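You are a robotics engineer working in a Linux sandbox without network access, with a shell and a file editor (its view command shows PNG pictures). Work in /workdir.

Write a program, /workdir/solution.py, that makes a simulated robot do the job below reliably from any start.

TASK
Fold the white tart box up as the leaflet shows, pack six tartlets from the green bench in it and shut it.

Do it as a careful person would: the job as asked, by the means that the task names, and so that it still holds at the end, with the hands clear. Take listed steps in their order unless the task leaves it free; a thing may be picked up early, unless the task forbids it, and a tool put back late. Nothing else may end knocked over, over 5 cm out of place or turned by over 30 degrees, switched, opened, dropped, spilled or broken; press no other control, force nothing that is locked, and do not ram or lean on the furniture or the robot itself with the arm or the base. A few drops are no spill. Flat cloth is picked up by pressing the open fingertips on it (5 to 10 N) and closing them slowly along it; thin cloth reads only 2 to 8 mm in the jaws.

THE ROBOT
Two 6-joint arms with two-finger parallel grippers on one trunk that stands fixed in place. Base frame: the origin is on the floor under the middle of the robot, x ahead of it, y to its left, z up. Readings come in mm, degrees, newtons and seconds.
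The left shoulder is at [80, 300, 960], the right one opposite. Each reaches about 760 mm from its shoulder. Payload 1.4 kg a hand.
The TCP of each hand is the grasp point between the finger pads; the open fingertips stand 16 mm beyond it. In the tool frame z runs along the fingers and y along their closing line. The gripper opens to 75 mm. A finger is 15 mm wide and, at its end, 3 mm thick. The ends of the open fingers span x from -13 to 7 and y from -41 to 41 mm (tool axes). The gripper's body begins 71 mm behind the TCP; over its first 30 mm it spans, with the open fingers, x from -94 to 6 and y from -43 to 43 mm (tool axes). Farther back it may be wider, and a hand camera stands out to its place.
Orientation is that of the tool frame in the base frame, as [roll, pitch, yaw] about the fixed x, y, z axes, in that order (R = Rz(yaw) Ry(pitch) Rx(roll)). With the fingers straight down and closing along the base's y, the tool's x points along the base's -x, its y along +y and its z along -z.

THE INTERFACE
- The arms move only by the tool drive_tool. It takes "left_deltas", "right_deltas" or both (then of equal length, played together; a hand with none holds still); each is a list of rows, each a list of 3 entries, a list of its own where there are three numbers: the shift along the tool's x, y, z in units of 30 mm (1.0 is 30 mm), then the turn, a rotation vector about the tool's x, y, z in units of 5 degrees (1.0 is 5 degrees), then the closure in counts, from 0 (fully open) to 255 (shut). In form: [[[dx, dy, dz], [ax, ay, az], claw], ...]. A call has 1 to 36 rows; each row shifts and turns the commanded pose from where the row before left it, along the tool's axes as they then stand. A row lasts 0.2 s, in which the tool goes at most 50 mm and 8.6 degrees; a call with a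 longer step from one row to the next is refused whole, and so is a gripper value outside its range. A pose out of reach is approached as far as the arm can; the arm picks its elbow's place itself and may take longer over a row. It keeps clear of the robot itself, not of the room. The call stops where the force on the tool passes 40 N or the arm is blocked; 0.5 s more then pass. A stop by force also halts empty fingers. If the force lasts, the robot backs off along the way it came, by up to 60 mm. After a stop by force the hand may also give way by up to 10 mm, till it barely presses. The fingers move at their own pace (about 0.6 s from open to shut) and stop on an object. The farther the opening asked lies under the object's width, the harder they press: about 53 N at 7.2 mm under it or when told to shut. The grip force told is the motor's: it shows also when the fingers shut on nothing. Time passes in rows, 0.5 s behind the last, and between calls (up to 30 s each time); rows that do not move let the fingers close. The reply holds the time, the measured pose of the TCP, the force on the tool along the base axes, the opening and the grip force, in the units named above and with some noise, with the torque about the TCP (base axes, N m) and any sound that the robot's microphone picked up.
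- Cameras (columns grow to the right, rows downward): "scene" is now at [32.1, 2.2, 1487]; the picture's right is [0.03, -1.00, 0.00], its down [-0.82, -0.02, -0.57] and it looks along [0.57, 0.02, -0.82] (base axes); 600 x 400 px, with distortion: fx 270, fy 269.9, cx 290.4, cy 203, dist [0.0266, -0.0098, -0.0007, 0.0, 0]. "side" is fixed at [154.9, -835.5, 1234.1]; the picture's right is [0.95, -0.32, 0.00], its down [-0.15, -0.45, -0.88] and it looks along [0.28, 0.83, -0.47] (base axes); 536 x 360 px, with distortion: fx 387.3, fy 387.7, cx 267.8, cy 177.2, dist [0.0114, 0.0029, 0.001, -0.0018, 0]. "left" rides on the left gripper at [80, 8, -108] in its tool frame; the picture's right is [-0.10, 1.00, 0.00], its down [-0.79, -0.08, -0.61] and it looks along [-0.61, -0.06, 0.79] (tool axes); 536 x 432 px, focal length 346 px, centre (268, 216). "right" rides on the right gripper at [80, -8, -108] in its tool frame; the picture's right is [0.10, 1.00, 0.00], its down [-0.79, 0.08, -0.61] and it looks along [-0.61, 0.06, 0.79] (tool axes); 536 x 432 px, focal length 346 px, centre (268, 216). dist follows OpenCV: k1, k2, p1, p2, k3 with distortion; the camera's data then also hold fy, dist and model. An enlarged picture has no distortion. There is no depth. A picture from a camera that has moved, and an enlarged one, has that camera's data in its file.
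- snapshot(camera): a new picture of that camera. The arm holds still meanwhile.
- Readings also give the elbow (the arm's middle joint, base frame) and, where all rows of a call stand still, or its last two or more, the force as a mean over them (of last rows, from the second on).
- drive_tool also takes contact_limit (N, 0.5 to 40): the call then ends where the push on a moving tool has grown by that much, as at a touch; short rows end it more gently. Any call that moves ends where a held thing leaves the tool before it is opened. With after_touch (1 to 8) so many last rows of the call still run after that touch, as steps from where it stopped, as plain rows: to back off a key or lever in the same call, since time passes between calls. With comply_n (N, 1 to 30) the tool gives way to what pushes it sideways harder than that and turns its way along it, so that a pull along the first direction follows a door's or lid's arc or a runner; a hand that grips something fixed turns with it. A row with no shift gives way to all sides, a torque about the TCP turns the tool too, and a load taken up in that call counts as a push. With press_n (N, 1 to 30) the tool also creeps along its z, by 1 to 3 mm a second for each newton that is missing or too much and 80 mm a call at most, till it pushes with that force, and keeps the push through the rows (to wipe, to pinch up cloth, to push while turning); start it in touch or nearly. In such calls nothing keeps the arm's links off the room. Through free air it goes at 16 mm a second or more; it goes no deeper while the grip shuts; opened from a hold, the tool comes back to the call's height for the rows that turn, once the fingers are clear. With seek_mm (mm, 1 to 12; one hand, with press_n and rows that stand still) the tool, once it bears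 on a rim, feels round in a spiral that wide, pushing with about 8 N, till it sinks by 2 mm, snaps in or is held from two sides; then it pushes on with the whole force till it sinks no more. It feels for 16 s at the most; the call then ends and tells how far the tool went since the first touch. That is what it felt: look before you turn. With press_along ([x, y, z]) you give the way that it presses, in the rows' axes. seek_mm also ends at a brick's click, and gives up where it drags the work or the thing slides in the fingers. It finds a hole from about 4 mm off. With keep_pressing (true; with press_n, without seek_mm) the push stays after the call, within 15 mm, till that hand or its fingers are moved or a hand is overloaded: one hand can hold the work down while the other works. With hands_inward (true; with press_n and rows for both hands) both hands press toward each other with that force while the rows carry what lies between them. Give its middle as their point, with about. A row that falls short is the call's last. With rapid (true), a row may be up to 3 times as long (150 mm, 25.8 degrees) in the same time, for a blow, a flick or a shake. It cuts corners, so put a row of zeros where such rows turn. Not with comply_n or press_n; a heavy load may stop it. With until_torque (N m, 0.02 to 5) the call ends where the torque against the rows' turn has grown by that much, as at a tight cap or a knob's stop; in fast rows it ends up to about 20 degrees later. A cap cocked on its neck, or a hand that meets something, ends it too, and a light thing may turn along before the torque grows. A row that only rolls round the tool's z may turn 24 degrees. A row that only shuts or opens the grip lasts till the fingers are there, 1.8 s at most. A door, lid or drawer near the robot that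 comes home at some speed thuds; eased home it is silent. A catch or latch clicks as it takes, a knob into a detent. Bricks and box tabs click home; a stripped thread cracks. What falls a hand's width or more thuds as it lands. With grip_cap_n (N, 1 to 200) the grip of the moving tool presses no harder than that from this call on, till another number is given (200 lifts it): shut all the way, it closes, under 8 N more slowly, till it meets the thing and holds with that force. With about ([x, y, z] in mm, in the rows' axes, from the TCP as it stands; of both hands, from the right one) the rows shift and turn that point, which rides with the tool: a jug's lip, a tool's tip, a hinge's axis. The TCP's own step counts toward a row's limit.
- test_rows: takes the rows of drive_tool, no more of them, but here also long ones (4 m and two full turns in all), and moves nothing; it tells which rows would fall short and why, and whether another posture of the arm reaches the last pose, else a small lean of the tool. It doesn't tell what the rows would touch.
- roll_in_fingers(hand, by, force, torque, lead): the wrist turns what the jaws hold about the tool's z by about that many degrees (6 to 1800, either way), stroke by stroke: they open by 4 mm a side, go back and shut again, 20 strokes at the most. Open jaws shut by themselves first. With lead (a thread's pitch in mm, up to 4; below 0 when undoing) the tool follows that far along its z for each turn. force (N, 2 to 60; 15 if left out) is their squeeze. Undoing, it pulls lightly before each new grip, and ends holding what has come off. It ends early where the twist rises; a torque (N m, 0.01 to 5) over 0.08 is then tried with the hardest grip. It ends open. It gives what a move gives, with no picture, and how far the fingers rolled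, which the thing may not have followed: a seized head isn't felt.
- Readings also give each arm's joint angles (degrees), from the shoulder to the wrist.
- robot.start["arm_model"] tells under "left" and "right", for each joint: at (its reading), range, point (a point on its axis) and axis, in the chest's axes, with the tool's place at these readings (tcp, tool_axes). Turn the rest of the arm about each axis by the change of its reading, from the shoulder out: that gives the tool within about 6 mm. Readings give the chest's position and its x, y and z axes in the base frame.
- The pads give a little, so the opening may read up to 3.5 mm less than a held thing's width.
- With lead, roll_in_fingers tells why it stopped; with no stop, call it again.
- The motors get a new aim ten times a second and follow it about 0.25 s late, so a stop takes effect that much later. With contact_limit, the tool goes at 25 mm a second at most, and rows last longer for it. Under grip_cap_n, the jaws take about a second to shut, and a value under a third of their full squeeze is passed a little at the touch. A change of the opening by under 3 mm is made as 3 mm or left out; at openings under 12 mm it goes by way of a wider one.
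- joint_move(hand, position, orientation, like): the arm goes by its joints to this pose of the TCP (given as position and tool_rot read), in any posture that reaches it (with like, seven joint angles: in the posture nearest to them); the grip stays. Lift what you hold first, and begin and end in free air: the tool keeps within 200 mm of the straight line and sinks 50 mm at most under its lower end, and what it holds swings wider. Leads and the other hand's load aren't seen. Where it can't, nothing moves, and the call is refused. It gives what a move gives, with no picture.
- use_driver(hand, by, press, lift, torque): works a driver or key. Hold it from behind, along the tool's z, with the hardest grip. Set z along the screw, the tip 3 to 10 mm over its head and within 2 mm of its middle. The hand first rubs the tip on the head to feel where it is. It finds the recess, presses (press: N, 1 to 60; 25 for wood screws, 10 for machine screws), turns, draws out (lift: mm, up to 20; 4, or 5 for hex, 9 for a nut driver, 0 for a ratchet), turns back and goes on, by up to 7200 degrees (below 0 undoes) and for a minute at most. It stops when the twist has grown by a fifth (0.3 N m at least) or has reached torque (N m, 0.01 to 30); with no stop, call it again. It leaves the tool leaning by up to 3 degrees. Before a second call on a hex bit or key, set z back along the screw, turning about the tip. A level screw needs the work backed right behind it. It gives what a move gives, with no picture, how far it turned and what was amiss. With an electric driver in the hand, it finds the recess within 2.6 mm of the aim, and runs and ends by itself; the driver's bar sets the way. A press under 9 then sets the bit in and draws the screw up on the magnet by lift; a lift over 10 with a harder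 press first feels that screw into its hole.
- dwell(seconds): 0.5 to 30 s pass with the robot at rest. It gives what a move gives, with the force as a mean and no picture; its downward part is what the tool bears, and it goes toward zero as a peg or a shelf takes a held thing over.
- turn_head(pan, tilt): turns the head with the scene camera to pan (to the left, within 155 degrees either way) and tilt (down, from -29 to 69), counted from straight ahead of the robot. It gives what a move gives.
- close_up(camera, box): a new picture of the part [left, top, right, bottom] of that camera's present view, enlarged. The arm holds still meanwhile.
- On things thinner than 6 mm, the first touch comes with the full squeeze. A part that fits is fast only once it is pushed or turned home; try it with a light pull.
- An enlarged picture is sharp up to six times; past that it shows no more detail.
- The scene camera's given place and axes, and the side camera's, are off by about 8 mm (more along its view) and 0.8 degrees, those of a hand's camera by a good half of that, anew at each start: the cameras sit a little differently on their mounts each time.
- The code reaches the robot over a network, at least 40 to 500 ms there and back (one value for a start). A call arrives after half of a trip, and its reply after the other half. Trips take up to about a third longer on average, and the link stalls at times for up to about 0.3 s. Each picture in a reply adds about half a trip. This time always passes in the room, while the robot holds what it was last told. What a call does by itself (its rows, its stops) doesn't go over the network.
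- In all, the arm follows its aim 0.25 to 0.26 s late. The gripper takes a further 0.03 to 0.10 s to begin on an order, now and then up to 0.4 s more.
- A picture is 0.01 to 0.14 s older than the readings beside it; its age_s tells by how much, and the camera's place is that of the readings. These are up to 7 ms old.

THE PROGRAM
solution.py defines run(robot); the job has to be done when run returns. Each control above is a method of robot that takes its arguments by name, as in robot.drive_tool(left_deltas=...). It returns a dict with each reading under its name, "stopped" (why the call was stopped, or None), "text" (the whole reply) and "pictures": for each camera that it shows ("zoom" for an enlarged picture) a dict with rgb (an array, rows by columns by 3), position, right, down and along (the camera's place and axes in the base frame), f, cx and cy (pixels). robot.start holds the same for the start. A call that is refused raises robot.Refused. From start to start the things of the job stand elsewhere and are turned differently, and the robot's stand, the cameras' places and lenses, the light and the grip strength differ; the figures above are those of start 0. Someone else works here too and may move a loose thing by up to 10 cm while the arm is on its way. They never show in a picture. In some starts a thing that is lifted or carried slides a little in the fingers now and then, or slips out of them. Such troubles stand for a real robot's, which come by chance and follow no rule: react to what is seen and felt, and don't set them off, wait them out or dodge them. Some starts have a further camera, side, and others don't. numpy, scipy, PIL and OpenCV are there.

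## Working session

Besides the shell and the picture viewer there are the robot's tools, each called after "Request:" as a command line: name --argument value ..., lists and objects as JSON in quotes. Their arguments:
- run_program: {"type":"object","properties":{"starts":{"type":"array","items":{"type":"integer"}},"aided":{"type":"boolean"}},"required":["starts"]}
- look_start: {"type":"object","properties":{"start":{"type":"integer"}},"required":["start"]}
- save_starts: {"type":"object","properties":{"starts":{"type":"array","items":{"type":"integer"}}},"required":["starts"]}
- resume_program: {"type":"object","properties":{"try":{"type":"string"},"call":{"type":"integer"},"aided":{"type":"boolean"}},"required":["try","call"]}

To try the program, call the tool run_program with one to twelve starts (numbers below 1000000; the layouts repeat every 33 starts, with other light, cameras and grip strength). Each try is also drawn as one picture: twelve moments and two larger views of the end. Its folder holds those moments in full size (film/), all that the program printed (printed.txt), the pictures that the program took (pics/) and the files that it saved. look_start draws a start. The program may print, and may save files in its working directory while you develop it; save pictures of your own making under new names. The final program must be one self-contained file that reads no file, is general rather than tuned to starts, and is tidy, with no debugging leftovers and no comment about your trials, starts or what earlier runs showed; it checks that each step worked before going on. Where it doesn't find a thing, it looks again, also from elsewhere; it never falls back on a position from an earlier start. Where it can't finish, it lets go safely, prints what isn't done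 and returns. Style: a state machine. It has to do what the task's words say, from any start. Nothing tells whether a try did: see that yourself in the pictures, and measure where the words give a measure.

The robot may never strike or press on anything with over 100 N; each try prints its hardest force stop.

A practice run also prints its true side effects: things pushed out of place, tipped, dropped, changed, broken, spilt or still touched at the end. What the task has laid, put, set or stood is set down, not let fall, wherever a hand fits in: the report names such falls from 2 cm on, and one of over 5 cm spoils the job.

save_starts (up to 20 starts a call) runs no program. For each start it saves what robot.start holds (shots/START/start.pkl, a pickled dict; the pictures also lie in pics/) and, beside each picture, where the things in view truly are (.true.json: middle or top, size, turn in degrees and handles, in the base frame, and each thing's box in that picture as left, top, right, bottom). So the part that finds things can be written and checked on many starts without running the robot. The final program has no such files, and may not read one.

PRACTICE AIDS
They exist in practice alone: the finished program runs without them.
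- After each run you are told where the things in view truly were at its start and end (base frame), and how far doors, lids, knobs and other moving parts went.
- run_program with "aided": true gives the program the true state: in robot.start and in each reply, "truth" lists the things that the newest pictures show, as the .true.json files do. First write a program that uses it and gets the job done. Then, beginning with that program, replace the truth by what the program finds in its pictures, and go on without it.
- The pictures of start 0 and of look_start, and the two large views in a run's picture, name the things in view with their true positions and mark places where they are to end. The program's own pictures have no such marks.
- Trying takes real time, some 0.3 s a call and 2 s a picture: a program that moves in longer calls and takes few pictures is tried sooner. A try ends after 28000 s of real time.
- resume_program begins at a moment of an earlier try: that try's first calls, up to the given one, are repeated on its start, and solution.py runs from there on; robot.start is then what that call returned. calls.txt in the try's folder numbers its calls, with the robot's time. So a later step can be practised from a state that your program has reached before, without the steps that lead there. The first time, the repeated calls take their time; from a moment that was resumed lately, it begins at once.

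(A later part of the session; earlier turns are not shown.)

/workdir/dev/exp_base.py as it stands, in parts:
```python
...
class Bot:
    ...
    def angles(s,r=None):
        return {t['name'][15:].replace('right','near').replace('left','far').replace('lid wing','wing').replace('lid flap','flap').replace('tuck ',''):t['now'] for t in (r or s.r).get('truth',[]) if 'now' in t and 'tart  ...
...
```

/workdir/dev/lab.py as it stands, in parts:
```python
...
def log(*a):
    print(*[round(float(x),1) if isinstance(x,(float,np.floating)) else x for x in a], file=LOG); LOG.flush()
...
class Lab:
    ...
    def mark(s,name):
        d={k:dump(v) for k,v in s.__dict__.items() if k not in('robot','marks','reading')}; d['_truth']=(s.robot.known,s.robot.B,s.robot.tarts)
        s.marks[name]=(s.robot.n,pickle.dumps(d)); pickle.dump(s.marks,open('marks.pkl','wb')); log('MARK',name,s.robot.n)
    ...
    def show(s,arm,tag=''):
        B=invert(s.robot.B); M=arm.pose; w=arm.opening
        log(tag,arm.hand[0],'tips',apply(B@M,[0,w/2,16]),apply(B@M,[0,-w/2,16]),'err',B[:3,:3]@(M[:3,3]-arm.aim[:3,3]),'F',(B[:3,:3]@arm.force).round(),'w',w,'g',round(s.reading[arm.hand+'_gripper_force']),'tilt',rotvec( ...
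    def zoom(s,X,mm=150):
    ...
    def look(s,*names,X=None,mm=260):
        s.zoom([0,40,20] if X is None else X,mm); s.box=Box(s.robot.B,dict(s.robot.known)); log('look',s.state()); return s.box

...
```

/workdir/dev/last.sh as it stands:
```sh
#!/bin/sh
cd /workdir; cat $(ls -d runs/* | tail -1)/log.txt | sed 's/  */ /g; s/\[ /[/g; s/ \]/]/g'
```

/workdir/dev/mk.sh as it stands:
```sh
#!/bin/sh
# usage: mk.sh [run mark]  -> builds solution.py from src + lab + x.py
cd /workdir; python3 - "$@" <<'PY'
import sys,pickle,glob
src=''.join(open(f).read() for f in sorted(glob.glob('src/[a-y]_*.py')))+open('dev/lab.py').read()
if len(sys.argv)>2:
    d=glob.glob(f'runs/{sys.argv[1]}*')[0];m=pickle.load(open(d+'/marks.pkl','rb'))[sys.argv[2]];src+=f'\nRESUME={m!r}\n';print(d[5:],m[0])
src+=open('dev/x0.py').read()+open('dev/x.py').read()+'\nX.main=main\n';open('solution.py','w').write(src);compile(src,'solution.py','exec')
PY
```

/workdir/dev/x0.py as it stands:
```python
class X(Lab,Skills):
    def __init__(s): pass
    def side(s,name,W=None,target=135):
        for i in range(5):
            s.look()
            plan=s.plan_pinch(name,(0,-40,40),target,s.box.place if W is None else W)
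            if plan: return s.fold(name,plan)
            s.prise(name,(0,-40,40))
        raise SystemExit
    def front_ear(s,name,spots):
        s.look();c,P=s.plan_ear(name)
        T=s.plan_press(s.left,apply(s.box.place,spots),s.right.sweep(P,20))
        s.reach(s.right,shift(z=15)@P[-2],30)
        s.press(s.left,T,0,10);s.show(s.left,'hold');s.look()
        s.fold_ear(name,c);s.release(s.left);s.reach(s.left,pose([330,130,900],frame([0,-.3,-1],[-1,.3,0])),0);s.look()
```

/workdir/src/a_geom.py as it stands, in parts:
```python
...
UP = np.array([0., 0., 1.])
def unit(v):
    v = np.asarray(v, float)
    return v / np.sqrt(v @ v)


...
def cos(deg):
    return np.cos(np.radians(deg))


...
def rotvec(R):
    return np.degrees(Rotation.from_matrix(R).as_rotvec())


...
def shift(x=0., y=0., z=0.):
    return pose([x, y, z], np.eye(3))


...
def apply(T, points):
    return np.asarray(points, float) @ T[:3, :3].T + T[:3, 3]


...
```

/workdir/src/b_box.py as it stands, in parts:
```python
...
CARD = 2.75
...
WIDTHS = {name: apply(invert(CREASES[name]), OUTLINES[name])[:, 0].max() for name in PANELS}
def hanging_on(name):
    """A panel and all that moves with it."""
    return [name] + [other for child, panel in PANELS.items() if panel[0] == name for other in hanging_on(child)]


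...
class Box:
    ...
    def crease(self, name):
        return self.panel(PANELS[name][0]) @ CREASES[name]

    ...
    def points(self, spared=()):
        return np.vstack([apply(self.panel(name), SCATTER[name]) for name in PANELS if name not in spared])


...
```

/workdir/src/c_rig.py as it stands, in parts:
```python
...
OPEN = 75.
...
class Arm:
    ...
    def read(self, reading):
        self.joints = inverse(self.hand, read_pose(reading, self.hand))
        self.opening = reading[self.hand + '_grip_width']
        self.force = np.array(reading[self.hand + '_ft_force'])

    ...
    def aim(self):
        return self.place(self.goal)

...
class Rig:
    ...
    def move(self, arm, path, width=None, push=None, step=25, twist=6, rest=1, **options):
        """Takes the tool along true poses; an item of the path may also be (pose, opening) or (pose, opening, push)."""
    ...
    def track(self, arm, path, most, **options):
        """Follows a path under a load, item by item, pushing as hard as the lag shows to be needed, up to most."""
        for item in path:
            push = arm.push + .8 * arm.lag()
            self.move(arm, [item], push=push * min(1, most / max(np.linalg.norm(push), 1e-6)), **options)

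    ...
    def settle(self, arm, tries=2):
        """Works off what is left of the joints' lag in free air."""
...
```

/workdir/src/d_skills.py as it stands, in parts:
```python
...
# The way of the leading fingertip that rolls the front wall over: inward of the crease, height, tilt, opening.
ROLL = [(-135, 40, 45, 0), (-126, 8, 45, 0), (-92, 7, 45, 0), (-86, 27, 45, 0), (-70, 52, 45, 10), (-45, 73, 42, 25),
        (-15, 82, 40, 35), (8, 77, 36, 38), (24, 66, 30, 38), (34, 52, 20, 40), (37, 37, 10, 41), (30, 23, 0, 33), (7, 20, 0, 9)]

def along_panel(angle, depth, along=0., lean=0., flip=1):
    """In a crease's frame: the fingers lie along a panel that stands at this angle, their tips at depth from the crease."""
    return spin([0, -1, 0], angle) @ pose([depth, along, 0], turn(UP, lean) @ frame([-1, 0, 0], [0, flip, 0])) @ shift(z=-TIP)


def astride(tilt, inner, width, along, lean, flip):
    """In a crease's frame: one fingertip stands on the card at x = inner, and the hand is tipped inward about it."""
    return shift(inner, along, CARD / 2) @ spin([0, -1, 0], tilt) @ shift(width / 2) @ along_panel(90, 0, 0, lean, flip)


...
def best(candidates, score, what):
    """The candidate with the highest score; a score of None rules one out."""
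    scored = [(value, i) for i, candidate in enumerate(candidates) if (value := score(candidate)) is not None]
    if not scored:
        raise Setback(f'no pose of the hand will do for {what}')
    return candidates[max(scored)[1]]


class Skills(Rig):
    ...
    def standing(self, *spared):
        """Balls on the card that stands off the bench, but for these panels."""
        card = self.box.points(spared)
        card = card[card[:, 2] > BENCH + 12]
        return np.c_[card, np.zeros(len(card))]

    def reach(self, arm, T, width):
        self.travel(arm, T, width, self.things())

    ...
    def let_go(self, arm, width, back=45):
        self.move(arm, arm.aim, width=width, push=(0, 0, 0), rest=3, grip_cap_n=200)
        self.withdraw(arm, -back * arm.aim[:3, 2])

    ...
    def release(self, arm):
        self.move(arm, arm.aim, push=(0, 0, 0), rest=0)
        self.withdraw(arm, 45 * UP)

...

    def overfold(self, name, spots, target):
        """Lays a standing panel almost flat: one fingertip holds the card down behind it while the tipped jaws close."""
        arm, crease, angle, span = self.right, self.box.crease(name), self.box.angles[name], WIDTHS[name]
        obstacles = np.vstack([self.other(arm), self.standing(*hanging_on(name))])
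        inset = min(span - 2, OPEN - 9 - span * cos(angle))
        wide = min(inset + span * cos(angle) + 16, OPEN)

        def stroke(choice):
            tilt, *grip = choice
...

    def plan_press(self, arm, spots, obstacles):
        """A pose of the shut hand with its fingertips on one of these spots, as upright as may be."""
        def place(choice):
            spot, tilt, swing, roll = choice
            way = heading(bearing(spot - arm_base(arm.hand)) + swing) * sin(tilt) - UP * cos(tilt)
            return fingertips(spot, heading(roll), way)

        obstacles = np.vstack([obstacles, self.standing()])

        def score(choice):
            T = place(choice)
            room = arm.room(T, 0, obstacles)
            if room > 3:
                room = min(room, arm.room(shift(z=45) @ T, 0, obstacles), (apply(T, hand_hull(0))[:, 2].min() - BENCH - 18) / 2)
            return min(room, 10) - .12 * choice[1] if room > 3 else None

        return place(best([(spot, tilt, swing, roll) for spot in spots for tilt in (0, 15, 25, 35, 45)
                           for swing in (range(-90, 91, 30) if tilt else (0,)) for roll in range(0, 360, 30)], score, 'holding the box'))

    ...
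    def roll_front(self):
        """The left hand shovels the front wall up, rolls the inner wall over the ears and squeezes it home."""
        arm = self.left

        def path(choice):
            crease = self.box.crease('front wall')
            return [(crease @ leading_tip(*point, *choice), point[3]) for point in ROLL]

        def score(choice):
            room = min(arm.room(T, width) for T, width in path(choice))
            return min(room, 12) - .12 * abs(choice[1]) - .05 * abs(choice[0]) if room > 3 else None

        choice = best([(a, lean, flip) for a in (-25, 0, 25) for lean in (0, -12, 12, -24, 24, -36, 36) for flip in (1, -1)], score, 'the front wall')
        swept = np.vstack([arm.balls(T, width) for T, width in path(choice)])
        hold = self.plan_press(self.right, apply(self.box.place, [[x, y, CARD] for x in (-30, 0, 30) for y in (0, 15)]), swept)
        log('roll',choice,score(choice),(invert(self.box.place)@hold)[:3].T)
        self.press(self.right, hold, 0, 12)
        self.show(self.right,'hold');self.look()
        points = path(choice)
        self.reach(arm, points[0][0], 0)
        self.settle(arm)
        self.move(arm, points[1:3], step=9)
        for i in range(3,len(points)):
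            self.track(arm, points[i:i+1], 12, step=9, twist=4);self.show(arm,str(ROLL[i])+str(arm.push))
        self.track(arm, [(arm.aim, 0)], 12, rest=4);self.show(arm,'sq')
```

```bash
cd /workdir && dev/last.sh | grep -v shut
```

```text
look box[371. -226.] y180 t0 ns=72 fs=70
fold near side {'start': 72.3, 'top': 140, 'depth': 22.6, 'choice': [0, 0, 1]}
 ~moved [6. 7.] drive_tool ['side:886', 'fold:681']
top r tips [86.8 -0.8 20.1] [85.3 -0.8 18.5] err [-4.9 -0.6 3.7] F [6. 2. 5.] w 2.2 g 53 tilt [-0.2 1.4 -0.4] box[377. -215.] y180 t0 ns=138 nfe=-4 fs=70
look box[370. -216.] y180 t0 ns=79 fs=70
fold far side {'start': 82.1, 'top': 151, 'depth': 22.6, 'choice': [0, 0, 1]}
top r tips [-87.8 -0.3 17.6] [-86.6 -0.3 15.3] err [-0.4 -2.1 3.9] F [-2. 1. 8.] w 2.6 g 44 tilt [-0.2 0.8 0.6] box[369. -213.] y180 t1 ns=78 fs=148 ffe=-24
look box[373. -212.] y180 t0 ns=78 fs=82 ffe=-9
MARK far 85
look box[373. -212.] y180 t0 ns=78 fs=82 ffe=-9
far front ear -9.3 (24, 86, 1, 0) 7.6
hold l tips [36.7 -153.4 0.3] [36.7 -153.4 0.3] err [1.6 -2.3 0.6] F [-1. -3. 18.] w 0.0 g 41 tilt [-0.8 -0.2 -0.4] box[373. -213.] y180 t0 ns=78 fs=82 ffe=-9
look box[373. -213.] y180 t0 ns=78 fs=82 ffe=-9
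top r tips [-84.3 -42.4 29.4] [-86.1 -41.3 29.3] err [-1. -1.2 -2.3] F [-8. -3. -0.] w 2.2 g 53 tilt [0.4 0.3 -2.3] box[374. -213.] y180 t0 ns=78 fs=86 ffe=147
look box[374. -214.] y180 t0 ns=78 fs=82 ffe=78
MARK ear1 107
look box[374. -214.] y180 t0 ns=78 fs=82 ffe=78
near front ear -1.0 (0, 86, 1, 0) 10.0
hold l tips [-60. -150.1 1.5] [-60. -150.1 1.5] err [0.1 -0. 1.8] F [8. -5. 17.] w 0.0 g 40 tilt [-0.6 -0.2 0.6] box[374. -214.] y180 t0 ns=78 fs=82 ffe=78
look box[374. -214.] y180 t0 ns=78 fs=82 ffe=78
top r tips [78.4 -36.2 31.6] [80. -35.2 31.5] err [-3.3 2.3 -0.2] F [-5. -2. -1.] w 1.9 g 53 tilt [0.7 0.9 0.6] box[371. -213.] y179 t0 ns=86 nfe=148 fs=82 ffe=78
look box[371. -213.] y179 t0 ns=79 nfe=78 fs=82 ffe=78
MARK ear2 129
look box[371. -213.] y179 t0 ns=79 nfe=78 fs=82 ffe=78
prise wall top -0.0 (25, 15, 1) 55
 held r tips [29. -179.7 -2.8] [28.8 -127.6 -0.3] err [3.6 0.1 0.9] F [2. 0. 27.] w 52.2 g 11 tilt [-0.7 -1.5 0.1] box[371. -208.] y179 t0 ns=79 nfe=77 fs=82 ffe=78
 tilted r tips [30.8 -155.6 37.1] [30.8 -130.8 2.1] err [3.1 0.9 -1.3] F [-0. -0. 19.] w 42.9 g 10 tilt [0.3 -0.9 0.3] box[371. -210.] y178 t0 ns=79 nfe=76 wt=6 iw=52 fs=82 ffe=77
look box[370. -211.] y179 t0 ns=79 nfe=76 iw=22 fs=82 ffe=77
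look box[370. -211.] y179 t0 ns=79 nfe=76 iw=22 fs=82 ffe=77
MARK pre 142
roll (0, 24, 1) 9.1 [[0.9 -0.4 0.1]
 [-0.4 -0.8 0.4]
 [-0.1 -0.4 -0.9]
 [1.8 21.5 17.3]]
hold r tips [-1.4 16.8 0.2] [-1.4 16.8 0.2] err [-1.3 1.7 0.5] F [2. -0. 17.] w 0.0 g 37 tilt [0.6 0.5 0.4] box[370. -211.] y179 t0 ns=79 nfe=76 iw=22 fs=82 ffe=77
look box[370. -211.] y179 t0 ns=79 nfe=76 iw=22 fs=82 ffe=77
(-86, 27, 45, 0)[0.3 -0.5 -0.3] l tips [0.4 -167.4 23.9] [0.4 -167.4 23.9] err [0.4 -2.2 -4.2] F [-1. -1. -6.] w 0.0 g 41 tilt [-0.8 -0.5 0.1] box[370. -211.] y179 t0 ns=79 nfe=76 fw=6 wt=2 iw=26 fs=82 ffe=77
(-70, 52, 45, 10)[0.3 -0.3 0.5] l tips [0.9 -161.7 39.1] [0.7 -155.1 45.5] err [0.7 -5.6 -7.2] F [-1. -3. -8.] w 9.2 g 0 tilt [-1.4 -1. 0.4] box[370. -211.] y179 t0 ns=79 nfe=76 fw=14 wt=7 iw=35 fs=82 ffe=77
(-45, 73, 42, 25)[0.5 -0.9 1.1] l tips [1.7 -146. 54.8] [1.6 -127.4 71.2] err [1.6 -3.3 -2.9] F [1. -3. -6.] w 24.8 g 0 tilt [-0.6 -0.3 0.2] box[370. -211.] y179 t0 ns=79 nfe=76 fw=33 wt=10 iw=43 fs=82 ffe=77
(-15, 82, 40, 35)[0.6 -1.4 0.9] l tips [-11.7 -117.5 73.2] [-11. -91.2 97.] err [-10.9 2.7 12.3] F [7. -9. 1.] w 35.5 g 1 tilt [2.1 2. 0.4] box[370. -211.] y179 t0 ns=77 nfe=78 fw=45 wt=6 iw=35 fs=80 ffe=78
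(8, 77, 36, 38)[0.3 -1.8 -0.9] l tips [-11.2 -109.3 57.] [-11.6 -77.9 79.2] err [-10.9 -6.9 0.8] F [5. -11. 3.] w 38.5 g 1 tilt [-0.8 1.1 1.6] box[370. -211.] y179 t0 ns=76 nfe=78 fw=53 wt=5 iw=30 fs=78 ffe=79
(24, 66, 30, 38)[-0.4 -3.2 -1.6] l tips [-8.7 -91.2 56.1] [-8.3 -57.8 75.3] err [-8.1 -3. 7.6] F [5. -13. 5.] w 38.5 g 1 tilt [-0.1 1.8 0.4] box[370. -211.] y179 t0 ns=74 nfe=84 fw=72 wt=3 iw=24 fs=76 ffe=84
(34, 52, 20, 40)[-0.8 -4.9 -3.6] l tips [-8.2 -67.9 58.2] [-7.2 -32.6 73.4] err [-7.4 12.7 18.7] F [6. -15. 9.] w 38.5 g 1 tilt [3.3 1.9 -0.9] box[370. -211.] y179 t0 ns=73 nfe=117 fw=96 wt=2 iw=19 fs=75 ffe=121
(37, 37, 10, 41)[-0.5 -4.6 -6.1] l tips [-7.5 -61.8 56.5] [-6.3 -21.3 66.9] err [-6.5 19.5 26.4] F [7. -14. 12.] w 41.8 g 1 tilt [4.3 2.1 -1.2] box[370. -211.] y179 t0 ns=71 nfe=148 fw=103 wt=3 iw=19 fs=70 ffe=142
(30, 23, 0, 33)[0.2 -4.2 -10.2] l tips [-7.4 -58.5 55.] [-6.4 -27.5 57.4] err [-6.2 21.2 31.4] F [8. -14. 16.] w 31.1 g 2 tilt [4.5 3. -1.6] box[370. -211.] y179 t0 ns=67 nfe=150 fw=106 wt=3 iw=17 fs=67 ffe=149
(7, 20, 0, 9)[0.5 -2.6 -11.7] l tips [-10.4 -61.1 55.5] [-10.2 -51.9 56.1] err [-9.2 18.9 33.8] F [-3. 6. 17.] w 9.2 g 2 tilt [3.8 4.2 -1.2] box[370. -211.] y179 t0 ns=64 nfe=146 fw=107 wt=-4 iw=-6 fs=64 ffe=146
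sq l tips [-10. -60.9 54.5] [-10. -58.3 54.7] err [-9. 15.9 32.7] F [-1. 1. 15.] w 2.6 g 20 tilt [3.4 4.2 -1.2] box[370. -211.] y179 t0 ns=62 nfe=146 fw=108 wt=-5 iw=-16 fs=63 ffe=147
look box[370. -211.] y179 t0 ns=62 nfe=146 fw=108 wt=-5 iw=-16 fs=63 ffe=146
MARK squeezed 164
 ~moved [0. -11.] drive_tool ['release:568']
look box[370. -222.] y179 t0 ns=63 nfe=85 fw=71 wt=2 iw=3 fs=65 ffe=85
MARK rolled 169
```

```bash
cd /workdir
python3 - <<'E'
p='src/d_skills.py';s=open(p).read()
a=s.index("ROLL = [");b=s.index("def along_panel(")
s=s[:a]+'''RAISE = [(-135, 40, 48, 0), (-124, 8, 48, 0), (-72, 7, 48, 0), (-58, 15, 48, 0), (-46, 29, 48, 0), (-29, 41, 48, 0), (-12, 46, 48, 0),
         (2, 46, 48, 0), (-30, 44, 48, 0), (-70, 40, 50, 0), (-85, 74, 55, 40), (-30, 76, 55, 40), (0, 72, 55, 40)]
ROLL = [(16, 66, 52, 39), (26, 58, 40, 39), (33, 46, 25, 40), (34, 34, 10, 38), (28, 24, 0, 31), (16, 22, 0, 19), (7, 22, 0, 9)]


'''+s[b:]
s=s.replace("for point in ROLL]","for point in RAISE + ROLL]")
a=s.index("        self.move(arm, points[1:3], step=9)")
s=s[:a]+'''        for a,b in((1,4),(4,6),(6,8),(8,11),(11,12),(12,13)):
            self.move(arm, points[a:b], step=9, twist=4);self.show(arm,str(RAISE[b-1]))
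        for i in range(len(ROLL)):
            self.track(arm, [points[len(RAISE)+i]], 10, step=9, twist=4);self.show(arm,str(ROLL[i])+str(arm.push))
        self.track(arm, [(arm.aim, 0)], 10, rest=4);self.show(arm,'sq')
'''
open(p,'w').write(s)
p='dev/lab.py';s=open(p).read()
s=s.replace("""'tips',apply(B@M,[0,w/2,16]),apply(B@M,[0,-w/2,16]),'err',B[:3,:3]@(M[:3,3]-arm.aim[:3,3]),""","""'tips',apply(B@M,[0,w/2,16]).round(),apply(B@M,[0,-w/2,16]).round() if w>4 else '','err',(B[:3,:3]@(M[:3,3]-arm.aim[:3,3])).round(),""").replace("""'tilt',rotvec(B[:3,:3]@M[:3,:3]@arm.aim[:3,:3].T@B[:3,:3].T),""","")
open(p,'w').write(s)
E
sed -i 's/s\/ \\]\/]\/g/s\/ \\]\/]\/g; s\/\\.\\([] ]\\)\/\\1\/g/' dev/last.sh; cat dev/last.sh
cat > dev/x.py <<'E'
def main(s):
    s.watch=('near side','far side','near front ear','far front ear','front wall','wall top','inner wall')
    s.roll_front();s.look();s.mark('squeezed')
    s.let_go(s.left,30);s.release(s.right);s.look();s.mark('rolled')
E
dev/mk.sh 051 pre
```

```text
#!/bin/sh
cd /workdir; cat $(ls -d runs/* | tail -1)/log.txt | sed 's/  */ /g; s/\[ /[/g; s/ \]/]/g; s/\.\([] ]\)/\1/g'
051_start0 142
```

Request:
resume_program --try "051_start0" --call 142 --aided true

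```text
start 0: the program ran to its end; ended at 347 s after 29 calls; force stops 0; side effects: none; picture: runs/052_start0/film.png
truly, at the start (base frame, mm): white tart box middle [441.0, -94.0, 751.0], turned 165.0 degrees; tartlet middle [388.0, 171.0, 760.0], turned -89.0 degrees; white tart box inside top [441.0, -96.0, 753.0], turned 165.0 degrees; tartlet middle [389.0, 295.0, 760.0], turned -41.0 degrees; tartlet middle [580.0, 150.0, 760.0], turned 87.0 degrees; tartlet middle [463.0, 152.0, 760.0], turned -25.0 degrees; tartlet middle [619.0, 256.0, 760.0], turned 123.0 degrees; tartlet middle [482.0, 294.0, 760.0], turned 22.0 degrees; white tart box right side middle [317.0, -60.0, 751.0], turned to 0.0 degrees (shut 90.0, open 0.0); white tart box right back ear middle [290.0, -160.0, 751.0], turned to 0.0 degrees (shut 90.0, open 0.0); white tart box right front ear middle [345.0, 41.0, 751.0], turned to -0.0 degrees (shut 90.0, open 0.0); white tart box back wall middle [414.0, -194.0, 751.0], turned to -0.0 degrees (shut 90.0, open 0.0); white tart box right lid wing middle [273.0, -261.0, 751.0], turned to 0.0 degrees (shut 90.0, open 0.0); white tart box front wall middle [468.0, 6.0, 751.0], turned to -0.0 degrees (shut 90.0, open 0.0); white tart box wall top middle [476.0, 33.0, 751.0], turned to -0.0 degrees (shut 90.0, open 0.0); white tart box inner wall middle [483.0, 59.0, 751.0], turned to -0.0 degrees (shut 90.0, open 0.0)
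truly, at the end (base frame, mm): white tart box middle [371.0, -216.0, 752.0], turned 179.0 degrees; tartlet middle [388.0, 171.0, 760.0], turned -89.0 degrees; white tart box inside top [371.0, -218.0, 753.0], turned 179.0 degrees; tartlet middle [389.0, 295.0, 760.0], turned -41.0 degrees; tartlet middle [580.0, 150.0, 760.0], turned 87.0 degrees; tartlet middle [463.0, 152.0, 760.0], turned -25.0 degrees; tartlet middle [619.0, 256.0, 760.0], turned 123.0 degrees; tartlet middle [482.0, 294.0, 760.0], turned 22.0 degrees; white tart box right front ear middle [293.0, -132.0, 781.0], turned to 76.1 degrees (shut 90.0, open 0.0); white tart box front wall middle [374.0, -113.0, 754.0], turned to 5.7 degrees (shut 90.0, open 0.0); white tart box wall top middle [375.0, -85.0, 757.0], turned to 0.8 degrees (shut 90.0, open 0.0); white tart box inner wall middle [375.0, -61.0, 769.0], turned to 23.3 degrees (shut 90.0, open 0.0); white tart box back wall middle [369.0, -320.0, 752.0], turned to 0.0 degrees (shut 90.0, open 0.0); white tart box left side middle [479.0, -219.0, 776.0], turned to 82.4 degrees (shut 90.0, open 0.0); white tart box right side middle [263.0, -214.0, 776.0], turned to 78.6 degrees (shut 90.0, open 0.0); white tart box left front ear middle [452.0, -136.0, 780.0], turned to 77.3 degrees (shut 90.0, open 0.0)
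truly, parts that move: white tart box right side turns from 90 (shut) to 0 (open) degrees: 0 at the start, 0 to 137.7 on the way, 78.6 at the end; white tart box right back ear turns from 90 (shut) to 0 (open) degrees: 0 at the start, -4.5 to 0 on the way, -1 at the end; white tart box right front ear turns from 90 (shut) to 0 (open) degrees: -0 at the start, -4.4 to 147.9 on the way, 76.1 at the end; white tart box back wall turns from 90 (shut) to 0 (open) degrees: -0 at the start, -0.9 to -0 on the way, 0 at the end; white tart box right lid wing turns from 90 (shut) to 0 (open) degrees: 0 at the start, 0 to 0 on the way, 0 at the end; white tart box front wall turns from 90 (shut) to 0 (open) degrees: -0 at the start, -0.2 to 12.8 on the way, 5.7 at the end; white tart box wall top turns from 90 (shut) to 0 (open) degrees: -0 at the start, -0.2 to 11.8 on the way, 0.8 at the end; white tart box inner wall turns from 90 (shut) to 0 (open) degrees: -0 at the start, -0 to 51.9 on the way, 23.3 at the end
```

```bash
cd /workdir && dev/last.sh | grep -v shut
```

```text
roll (0, 24, 1) 9.1 [[0.9 -0.4 0.1]
 [-0.4 -0.8 0.4]
 [-0.1 -0.4 -0.9]
 [1.8 21.5 17.3]]
hold r tips [-1 16 -0] err [-1 1 0] F [-1 -0 16] w 0.0 g 38 box[370 -211] y179 t0 ns=79 nfe=76 iw=22 fs=82 ffe=77
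look box[370 -211] y179 t0 ns=79 nfe=76 iw=22 fs=82 ffe=77
(-58, 15, 48, 0) l tips [-4 -147 8] err [-4 -10 -8] F [1 -4 -5] w 0.0 g 41 box[370 -211] y179 t0 ns=79 nfe=76 fw=5 wt=6 iw=36 fs=82 ffe=77
(-29, 41, 48, 0) l tips [-3 -133 20] err [-3 -24 -22] F [1 -7 -7] w 0.0 g 41 box[370 -211] y179 t0 ns=79 nfe=76 fw=13 wt=10 iw=43 fs=82 ffe=77
(2, 46, 48, 0) l tips [-3 -128 12] err [-4 -43 -34] F [7 -18 6] w 0.0 g 40 box[371 -217] y179 t0 ns=79 nfe=76 fw=13 wt=12 iw=48 fs=82 ffe=77
(-85, 74, 55, 40) l tips [3 -193 41] [2 -170 73] err [1 0 -2] F [-4 5 -5] w 40.0 g 0 box[371 -217] y179 t0 ns=79 nfe=76 fw=6 iw=23 fs=82 ffe=77
(-30, 76, 55, 40) l tips [-1 -138 46] [-1 -115 79] err [-2 -0 2] F [4 -6 4] w 40.0 g 0 box[371 -217] y179 t0 ns=79 nfe=76 fw=6 iw=23 fs=82 ffe=77
(0, 72, 55, 40) l tips [0 -108 40] [0 -85 73] err [-1 -0 -1] F [5 -6 5] w 40.0 g 0 box[371 -217] y179 t0 ns=79 nfe=76 fw=6 iw=23 fs=82 ffe=77
(16, 66, 52, 39)[0 0.4 0.2] l tips [0 -95 36] [0 -70 68] err [-1 -2 -0] F [5 -5 4] w 40.0 g 0 box[371 -217] y179 t0 ns=79 nfe=76 fw=6 iw=23 fs=82 ffe=77
(26, 58, 40, 39)[-0 0.4 -0.3] l tips [-2 -91 32] [-2 -60 58] err [-3 -1 -2] F [5 -7 2] w 40.0 g 0 box[371 -217] y179 t0 ns=79 nfe=76 fw=6 iw=23 fs=82 ffe=77
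(33, 46, 25, 40)[-0 0.3 -0] l tips [0 -89 29] [0 -53 46] err [-1 -1 -2] F [6 -9 1] w 40.0 g 0 box[371 -217] y179 t0 ns=79 nfe=76 fw=6 iw=23 fs=82 ffe=77
(34, 34, 10, 38)[-0.1 0.5 0.4] l tips [1 -88 30] [1 -52 36] err [-0 -0 1] F [7 -12 0] w 36.6 g 0 box[371 -217] y179 t0 ns=79 nfe=76 fw=6 iw=23 fs=82 ffe=77
(28, 24, 0, 31)[-0.1 0.3 0.2] l tips [1 -90 24] [1 -60 23] err [-0 -2 -2] F [8 -15 -1] w 30.0 g 0 box[371 -217] y179 t0 ns=79 nfe=76 fw=6 iw=23 fs=82 ffe=77
(16, 22, 0, 19)[-0.1 0.1 0.4] l tips [1 -90 23] [1 -71 23] err [0 -2 -0] F [-9 15 -1] w 18.9 g 0 box[371 -217] y179 t0 ns=79 nfe=76 fw=6 iw=23 fs=82 ffe=77
(7, 22, 0, 9)[0.1 -0.2 0.3] l tips [1 -86 22] [1 -77 22] err [0 1 -2] F [-8 14 -2] w 9.6 g 0 box[371 -217] y179 t0 ns=79 nfe=76 fw=6 iw=23 fs=82 ffe=77
sq l tips [1 -80 22] err [0 1 -1] F [-6 11 -3] w 0.0 g 40 box[371 -216] y179 t0 ns=79 nfe=76 fw=6 iw=23 fs=82 ffe=77
look box[371 -216] y179 t0 ns=79 nfe=76 fw=6 iw=23 fs=82 ffe=77
MARK squeezed 166
look box[371 -216] y179 t0 ns=79 nfe=76 fw=6 iw=23 fs=82 ffe=77
MARK rolled 171
```

```bash
cd /workdir
python3 - <<'E'
p='src/d_skills.py';s=open(p).read()
a=s.index("RAISE = [");b=s.index("def along_panel(")
s=s[:a]+'''RAISE = [(-135, 40, 52, 0), (-124, 9, 52, 0), (-71, 9, 52, 0), (-65, 24, 52, 0), (-54, 42, 53, 10), (-39, 56, 54, 22), (-23, 64, 55, 30),
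         (-6, 68, 55, 34), (12, 67, 52, 38)]
ROLL = [(26, 60, 44, 40), (33, 47, 28, 41), (34, 34, 10, 38), (28, 24, 0, 31), (16, 22, 0, 19), (7, 22, 0, 9)]


'''+s[b:]
a=s.index("        for a,b in((1,4)");b=s.index("        for i in range(len(ROLL)):")
s=s[:a]+'''        crease = self.box.crease('front wall')
        self.move(arm, points[1:3], step=9);self.show(arm,str(RAISE[2]))
        for i in range(3,len(RAISE)):
            push = crease[:3, :3] @ unit([-RAISE[i][1], 0, -RAISE[i][0]]) * 1.5
            self.move(arm, points[i:i+1], push=push, step=9, twist=4);self.show(arm,str(RAISE[i]))
'''+s[b:]
open(p,'w').write(s)
E
dev/mk.sh 051 pre
```

```text
051_start0 142
```

Request:
resume_program --try "051_start0" --call 142 --aided true

```text
start 0: the program ran to its end; ended at 342 s after 29 calls; force stops 0; side effects: tart box inner is still touched; picture: runs/053_start0/film.png
truly, at the start (base frame, mm): white tart box middle [441.0, -94.0, 751.0], turned 165.0 degrees; tartlet middle [388.0, 171.0, 760.0], turned -89.0 degrees; white tart box inside top [441.0, -96.0, 753.0], turned 165.0 degrees; tartlet middle [389.0, 295.0, 760.0], turned -41.0 degrees; tartlet middle [580.0, 150.0, 760.0], turned 87.0 degrees; tartlet middle [463.0, 152.0, 760.0], turned -25.0 degrees; tartlet middle [619.0, 256.0, 760.0], turned 123.0 degrees; tartlet middle [482.0, 294.0, 760.0], turned 22.0 degrees; white tart box right side middle [317.0, -60.0, 751.0], turned to 0.0 degrees (shut 90.0, open 0.0); white tart box right back ear middle [290.0, -160.0, 751.0], turned to 0.0 degrees (shut 90.0, open 0.0); white tart box right front ear middle [345.0, 41.0, 751.0], turned to -0.0 degrees (shut 90.0, open 0.0); white tart box back wall middle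 [414.0, -194.0, 751.0], turned to -0.0 degrees (shut 90.0, open 0.0); white tart box right lid wing middle [273.0, -261.0, 751.0], turned to 0.0 degrees (shut 90.0, open 0.0); white tart box front wall middle [468.0, 6.0, 751.0], turned to -0.0 degrees (shut 90.0, open 0.0); white tart box wall top middle [476.0, 33.0, 751.0], turned to -0.0 degrees (shut 90.0, open 0.0); white tart box inner wall middle [483.0, 59.0, 751.0], turned to -0.0 degrees (shut 90.0, open 0.0)
truly, at the end (base frame, mm): white tart box middle [371.0, -212.0, 751.0], turned 179.0 degrees; tartlet middle [388.0, 171.0, 760.0], turned -89.0 degrees; white tart box inside top [370.0, -213.0, 753.0], turned 179.0 degrees; tartlet middle [389.0, 295.0, 760.0], turned -41.0 degrees; tartlet middle [580.0, 150.0, 760.0], turned 87.0 degrees; tartlet middle [463.0, 152.0, 760.0], turned -25.0 degrees; tartlet middle [619.0, 256.0, 760.0], turned 123.0 degrees; tartlet middle [482.0, 294.0, 760.0], turned 22.0 degrees; white tart box inner wall middle [372.0, -150.0, 817.0], turned to 58.1 degrees (shut 90.0, open 0.0); white tart box wall top middle [373.0, -127.0, 804.0], turned to 13.5 degrees (shut 90.0, open 0.0); white tart box front wall middle [373.0, -130.0, 776.0], turned to 83.5 degrees (shut 90.0, open 0.0); white tart box right front ear middle [283.0, -138.0, 787.0], turned to 99.6 degrees (shut 90.0, open 0.0); white tart box back wall middle [368.0, -315.0, 751.0], turned to -0.0 degrees (shut 90.0, open 0.0); white tart box left front ear middle [460.0, -142.0, 786.0], turned to 97.9 degrees (shut 90.0, open 0.0); white tart box left side middle [485.0, -214.0, 774.0], turned to 64.9 degrees (shut 90.0, open 0.0); white tart box right side middle [255.0, -209.0, 773.0], turned to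 62.7 degrees (shut 90.0, open 0.0)
truly, parts that move: white tart box right side turns from 90 (shut) to 0 (open) degrees: 0 at the start, 0 to 78.6 on the way, 62.7 at the end; white tart box right back ear turns from 90 (shut) to 0 (open) degrees: 0 at the start, -1 to 0 on the way, -1 at the end; white tart box right front ear turns from 90 (shut) to 0 (open) degrees: -0 at the start, -0 to 161.6 on the way, 99.6 at the end; white tart box back wall turns from 90 (shut) to 0 (open) degrees: -0 at the start, -0 to -0 on the way, -0 at the end; white tart box right lid wing turns from 90 (shut) to 0 (open) degrees: 0 at the start, 0 to 0 on the way, 0 at the end; white tart box front wall turns from 90 (shut) to 0 (open) degrees: -0 at the start, -0 to 111.4 on the way, 83.5 at the end; white tart box wall top turns from 90 (shut) to 0 (open) degrees: -0 at the start, -0.2 to 24.6 on the way, 13.5 at the end; white tart box inner wall turns from 90 (shut) to 0 (open) degrees: -0 at the start, -0 to 69.6 on the way, 58.1 at the end
```

```bash
cd /workdir && dev/last.sh | grep -v shut
```

```text
roll (0, 24, 1) 9.1 [[0.9 -0.4 0.1]
 [-0.4 -0.8 0.4]
 [-0.1 -0.4 -0.9]
 [1.8 21.5 17.3]]
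hold r tips [-2 17 -0] err [-2 2 0] F [1 -0 17] w 0.0 g 37 box[370 -211] y179 t0 ns=79 nfe=76 iw=22 fs=82 ffe=77
look box[370 -211] y179 t0 ns=79 nfe=76 iw=22 fs=82 ffe=77
(-71, 9, 52, 0) l tips [-2 -157 5] err [-2 -7 -5] F [5 -8 5] w 0.0 g 41 box[370 -211] y179 t0 ns=79 nfe=76 fw=2 wt=3 iw=28 fs=82 ffe=77
(-65, 24, 52, 0) l tips [-3 -145 26] err [-2 -1 1] F [1 -2 -6] w 0.0 g 41 box[370 -211] y179 t0 ns=79 nfe=76 fw=11 wt=6 iw=35 fs=82 ffe=77
(-54, 42, 53, 10) l tips [-2 -148 26] [-2 -142 33] err [-2 -8 -9] F [0 -3 -9] w 9.6 g 0 box[370 -211] y179 t0 ns=79 nfe=76 fw=18 wt=6 iw=33 fs=82 ffe=77
(-39, 56, 54, 22) l tips [-1 -147 26] [-2 -134 43] err [-1 -15 -14] F [3 -9 -5] w 21.5 g 0 box[370 -211] y179 t0 ns=79 nfe=76 fw=25 wt=9 iw=40 fs=82 ffe=77
(-23, 64, 55, 30) l tips [-1 -128 35] [-2 -110 59] err [-2 -8 -6] F [3 -9 5] w 30.0 g 0 box[370 -211] y179 t0 ns=77 nfe=78 fw=53 wt=7 iw=34 fs=80 ffe=80
(-6, 68, 55, 34) l tips [-4 -106 43] [-4 -86 71] err [-4 -1 1] F [4 -8 6] w 34.0 g 0 box[370 -211] y179 t0 ns=75 nfe=84 fw=74 wt=6 iw=32 fs=78 ffe=85
(12, 67, 52, 38) l tips [-4 -90 42] [-4 -68 72] err [-4 -1 4] F [5 -8 4] w 37.0 g 0 box[370 -211] y179 t0 ns=75 nfe=89 fw=89 wt=6 iw=31 fs=78 ffe=89
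(26, 60, 44, 40)[-0.2 -1.7 -1.2] l tips [-4 -81 39] [-4 -53 68] err [-4 -0 6] F [5 -11 5] w 40.0 g 0 box[370 -211] y179 t0 ns=74 nfe=123 fw=97 wt=11 iw=40 fs=75 ffe=126
(33, 47, 28, 41)[0.3 -2.2 -2.9] l tips [-6 -71 41] [-6 -37 61] err [-6 9 12] F [5 -11 5] w 40.0 g 0 box[370 -211] y179 t0 ns=70 nfe=148 fw=104 wt=16 iw=50 fs=69 ffe=145
(34, 34, 10, 38)[0.4 -1.4 -3.8] l tips [-8 -64 45] [-8 -28 55] err [-8 16 18] F [7 -12 6] w 37.4 g 2 box[370 -211] y179 t0 ns=66 nfe=151 fw=106 wt=24 iw=52 fs=66 ffe=151
(28, 24, 0, 31)[0.5 -0.4 -5.9] l tips [-9 -62 49] [-8 -30 52] err [-8 19 25] F [8 -12 10] w 31.8 g 2 box[370 -211] y179 t0 ns=65 nfe=155 fw=108 wt=24 iw=56 fs=65 ffe=155
(16, 22, 0, 19)[1.1 0.7 -9.7] l tips [-11 -62 50] [-11 -42 51] err [-10 19 27] F [-3 8 12] w 20.0 g 7 box[370 -211] y179 t0 ns=62 nfe=158 fw=109 wt=24 iw=60 fs=62 ffe=158
(7, 22, 0, 9)[0.5 1.7 -9.8] l tips [-10 -62 49] [-10 -50 50] err [-10 20 26] F [-4 11 12] w 11.8 g 21 box[371 -212] y179 t0 ns=60 nfe=162 fw=111 wt=25 iw=70 fs=60 ffe=162
sq l tips [-10 -57 55] err [-10 19 31] F [-3 7 12] w 0.0 g 41 box[371 -212] y179 t0 ns=58 nfe=148 fw=111 wt=14 iw=54 fs=58 ffe=148
look box[371 -212] y179 t0 ns=58 nfe=148 fw=111 wt=14 iw=54 fs=58 ffe=148
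MARK squeezed 166
look box[371 -212] y179 t0 ns=63 nfe=100 fw=84 wt=14 iw=58 fs=65 ffe=98
MARK rolled 171
```

```bash
cd /workdir
python3 - <<'E'
p='src/d_skills.py';s=open(p).read()
a=s.index("    def overfold(");b=s.index("    def plan_press(")
s=s[:a]+'''    def hold_upright(self, name, spots, obstacles):
        """Stands the jaws astride a side: one fingertip presses the floor down and the other finger keeps the side upright."""
        arm, crease, span = self.right, self.box.crease(name), WIDTHS[name]
        obstacles = np.vstack([obstacles, self.standing(*hanging_on(name))])
        inset, tilt = min(50, OPEN - 10 - span * cos(self.box.angles[name])), 8
        width = CARD / 2 + inset * cos(tilt) + span * cos(95 - tilt)

        def score(choice):
            T = crease @ astride(tilt, -inset, OPEN, *choice)
            room = min(arm.room(T, OPEN, obstacles), arm.room(T @ shift(z=-75), OPEN))
            return min(room, 12) - .05 * abs(choice[1]) - .1 * abs(choice[0]) if room > 3 else None

        choice = best([(a, lean, flip) for a in spots for lean in (0, -15, 15, -28, 28, -40, 40) for flip in (1, -1)], score, 'holding the ' + name)
        log('hold',choice,score(choice))
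        T = shift(z=-2) @ crease @ astride(tilt, -inset, OPEN, *choice)
        self.reach(arm, T @ shift(z=-span / cos(choice[1]) - 25), OPEN)
        self.move(arm, T @ shift(z=-span / cos(choice[1]) - 10))
        self.settle(arm)
        self.move(arm, [T @ shift(z=-12), T, (T, None, -14 * UP)], step=8, rest=0)
        self.move(arm, (shift(z=-2) @ crease @ astride(tilt, -inset, width, *choice), width), step=2)

'''+s[b:]
a=s.index("        hold = self.plan_press(self.right");b=s.index("        self.show(self.right,'hold')")
s=s[:a]+'''        log('roll',choice,score(choice))
        self.hold_upright('near side', (-10,-25,-40,10,25,40), swept)
'''+s[b:]
open(p,'w').write(s)
E
cat > dev/x.py <<'E'
def main(s):
    s.watch=('near side','far side','near front ear','far front ear','front wall','wall top','inner wall')
    s.roll_front();s.look();s.mark('squeezed')
    s.let_go(s.left,30);s.let_go(s.right,75,70);s.look();s.mark('rolled')
E
dev/mk.sh 051 pre
```

```text
051_start0 142
```

Request:
resume_program --try "051_start0" --call 142 --aided true

```text
start 0: the program ran to its end; ended at 345 s after 30 calls; force stops 0; side effects: none; picture: runs/054_start0/film.png
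truly, at the start (base frame, mm): white tart box middle [441.0, -94.0, 751.0], turned 165.0 degrees; tartlet middle [388.0, 171.0, 760.0], turned -89.0 degrees; white tart box inside top [441.0, -96.0, 753.0], turned 165.0 degrees; tartlet middle [389.0, 295.0, 760.0], turned -41.0 degrees; tartlet middle [580.0, 150.0, 760.0], turned 87.0 degrees; tartlet middle [463.0, 152.0, 760.0], turned -25.0 degrees; tartlet middle [619.0, 256.0, 760.0], turned 123.0 degrees; tartlet middle [482.0, 294.0, 760.0], turned 22.0 degrees; white tart box right side middle [317.0, -60.0, 751.0], turned to 0.0 degrees (shut 90.0, open 0.0); white tart box right back ear middle [290.0, -160.0, 751.0], turned to 0.0 degrees (shut 90.0, open 0.0); white tart box right front ear middle [345.0, 41.0, 751.0], turned to -0.0 degrees (shut 90.0, open 0.0); white tart box back wall middle [414.0, -194.0, 751.0], turned to -0.0 degrees (shut 90.0, open 0.0); white tart box right lid wing middle [273.0, -261.0, 751.0], turned to 0.0 degrees (shut 90.0, open 0.0); white tart box front wall middle [468.0, 6.0, 751.0], turned to -0.0 degrees (shut 90.0, open 0.0); white tart box wall top middle [476.0, 33.0, 751.0], turned to -0.0 degrees (shut 90.0, open 0.0); white tart box inner wall middle [483.0, 59.0, 751.0], turned to -0.0 degrees (shut 90.0, open 0.0)
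truly, at the end (base frame, mm): white tart box middle [387.0, -217.0, 752.0], turned 178.0 degrees; tartlet middle [388.0, 171.0, 760.0], turned -89.0 degrees; white tart box inside top [387.0, -219.0, 753.0], turned 178.0 degrees; tartlet middle [389.0, 295.0, 760.0], turned -41.0 degrees; tartlet middle [580.0, 150.0, 760.0], turned 87.0 degrees; tartlet middle [463.0, 152.0, 760.0], turned -25.0 degrees; tartlet middle [619.0, 256.0, 760.0], turned 123.0 degrees; tartlet middle [482.0, 294.0, 760.0], turned 22.0 degrees; white tart box right front ear middle [310.0, -132.0, 781.0], turned to 77.4 degrees (shut 90.0, open 0.0); white tart box right back ear middle [275.0, -316.0, 776.0], turned to 1.4 degrees (shut 90.0, open 0.0); white tart box inner wall middle [393.0, -76.0, 780.0], turned to 62.8 degrees (shut 90.0, open 0.0); white tart box front wall middle [391.0, -113.0, 753.0], turned to 4.6 degrees (shut 90.0, open 0.0); white tart box right side middle [278.0, -213.0, 776.0], turned to 79.0 degrees (shut 90.0, open 0.0); white tart box wall top middle [392.0, -86.0, 756.0], turned to 6.4 degrees (shut 90.0, open 0.0); white tart box back wall middle [383.0, -321.0, 752.0], turned to -0.0 degrees (shut 90.0, open 0.0); white tart box left front ear middle [469.0, -138.0, 780.0], turned to 77.6 degrees (shut 90.0, open 0.0)
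truly, parts that move: white tart box right side turns from 90 (shut) to 0 (open) degrees: 0 at the start, 0 to 92.1 on the way, 79 at the end; white tart box right back ear turns from 90 (shut) to 0 (open) degrees: 0 at the start, -1 to 1.5 on the way, 1.4 at the end; white tart box right front ear turns from 90 (shut) to 0 (open) degrees: -0 at the start, -0 to 79.8 on the way, 77.4 at the end; white tart box back wall turns from 90 (shut) to 0 (open) degrees: -0 at the start, -0 to 0.2 on the way, -0 at the end; white tart box right lid wing turns from 90 (shut) to 0 (open) degrees: 0 at the start, 0 to 0 on the way, 0 at the end; white tart box front wall turns from 90 (shut) to 0 (open) degrees: -0 at the start, -0 to 17.5 on the way, 4.6 at the end; white tart box wall top turns from 90 (shut) to 0 (open) degrees: -0 at the start, -0.2 to 21.6 on the way, 6.4 at the end; white tart box inner wall turns from 90 (shut) to 0 (open) degrees: -0 at the start, -0 to 99.7 on the way, 62.8 at the end
```

```bash
cd /workdir && dev/last.sh | grep -v shut
```

```text
roll (0, 24, 1) 9.1
hold (40, 28, -1) 5.8
hold r tips [52 41 2] [106 41 9] err [-1 0 1] F [10 2 18] w 54.0 g 5 box[370 -210] y179 t0 ns=92 nfe=76 iw=22 fs=82 ffe=77
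look box[370 -210] y179 t0 ns=92 nfe=76 iw=22 fs=82 ffe=77
(-71, 9, 52, 0) l tips [-1 -159 4] err [-2 -9 -6] F [5 -8 6] w 0.0 g 41 box[371 -210] y179 t0 ns=92 nfe=76 wt=3 iw=28 fs=82 ffe=77
(-65, 24, 52, 0) l tips [-2 -147 23] err [-3 -3 -3] F [2 -3 -8] w 0.0 g 41 box[371 -210] y179 t0 ns=91 nfe=76 fw=4 wt=8 iw=38 fs=82 ffe=77
(-54, 42, 53, 10) l tips [-2 -153 18] [-2 -146 26] err [-3 -13 -17] F [0 -5 -9] w 10.0 g 0 box[371 -210] y179 t0 ns=91 nfe=76 fw=6 wt=9 iw=39 fs=82 ffe=77
(-39, 56, 54, 22) l tips [-0 -156 15] [-1 -142 31] err [-2 -24 -25] F [1 -8 -7] w 21.1 g 0 box[371 -210] y179 t0 ns=90 nfe=77 fw=8 wt=11 iw=44 fs=82 ffe=77
(-23, 64, 55, 30) l tips [3 -148 18] [1 -130 41] err [-5 -25 -22] F [4 -13 6] w 29.2 g 0 box[375 -212] y178 t0 ns=89 nfe=78 fw=17 wt=17 iw=57 fs=82 ffe=77
(-6, 68, 55, 34) l tips [3 -123 30] [1 -102 56] err [-5 -15 -12] F [5 -11 4] w 33.7 g 0 box[375 -213] y178 t0 ns=89 nfe=78 fw=18 wt=22 iw=89 fs=82 ffe=77
(12, 67, 52, 38) l tips [4 -125 18] [1 -100 45] err [-7 -28 -20] F [7 -17 6] w 37.0 g 2 box[377 -215] y177 t0 ns=91 nfe=78 fw=4 wt=19 iw=100 fs=82 ffe=77
(26, 60, 44, 40)[0.2 -8.5 -2.1] l tips [18 -63 47] [19 -35 76] err [6 24 13] F [7 -4 4] w 40.0 g 0 box[378 -217] y176 t0 ns=91 nfe=80 fw=5 wt=6 iw=72 fs=82 ffe=78
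(33, 47, 28, 41)[-0.9 -3.7 1] l tips [13 -57 51] [13 -24 73] err [1 29 22] F [6 -9 1] w 40.0 g 0 box[378 -217] y176 t0 ns=91 nfe=80 fw=5 wt=6 iw=63 fs=82 ffe=78
(34, 34, 10, 38)[-0.4 -0.2 0.6] l tips [15 -83 30] [13 -47 37] err [2 5 2] F [9 -12 1] w 37.0 g 0 box[378 -217] y176 t0 ns=91 nfe=80 fw=5 wt=6 iw=63 fs=82 ffe=78
(28, 24, 0, 31)[-0.2 0.3 0.5] l tips [15 -88 24] [14 -58 24] err [1 -1 -1] F [9 -14 0] w 30.0 g 0 box[379 -217] y176 t0 ns=91 nfe=80 fw=5 wt=6 iw=63 fs=82 ffe=78
(16, 22, 0, 19)[-0.1 0 0.6] l tips [16 -90 22] [15 -71 22] err [2 -2 -2] F [-8 13 -1] w 18.9 g 0 box[379 -217] y176 t0 ns=91 nfe=80 fw=5 wt=6 iw=63 fs=82 ffe=78
(7, 22, 0, 9)[0 -0.1 0.7] l tips [15 -84 22] [15 -76 22] err [2 2 -1] F [-9 14 -2] w 8.1 g 0 box[379 -217] y176 t0 ns=91 nfe=80 fw=5 wt=6 iw=63 fs=82 ffe=78
sq l tips [15 -81 22] err [1 2 -1] F [-5 8 -3] w 0.0 g 40 box[379 -217] y176 t0 ns=91 nfe=80 fw=5 wt=6 iw=63 fs=82 ffe=78
look box[379 -217] y176 t0 ns=91 nfe=80 fw=5 wt=6 iw=63 fs=82 ffe=78
MARK squeezed 167
look box[387 -217] y178 t0 ns=79 nfe=77 fw=5 wt=6 iw=63 fs=82 ffe=78
MARK rolled 172
```

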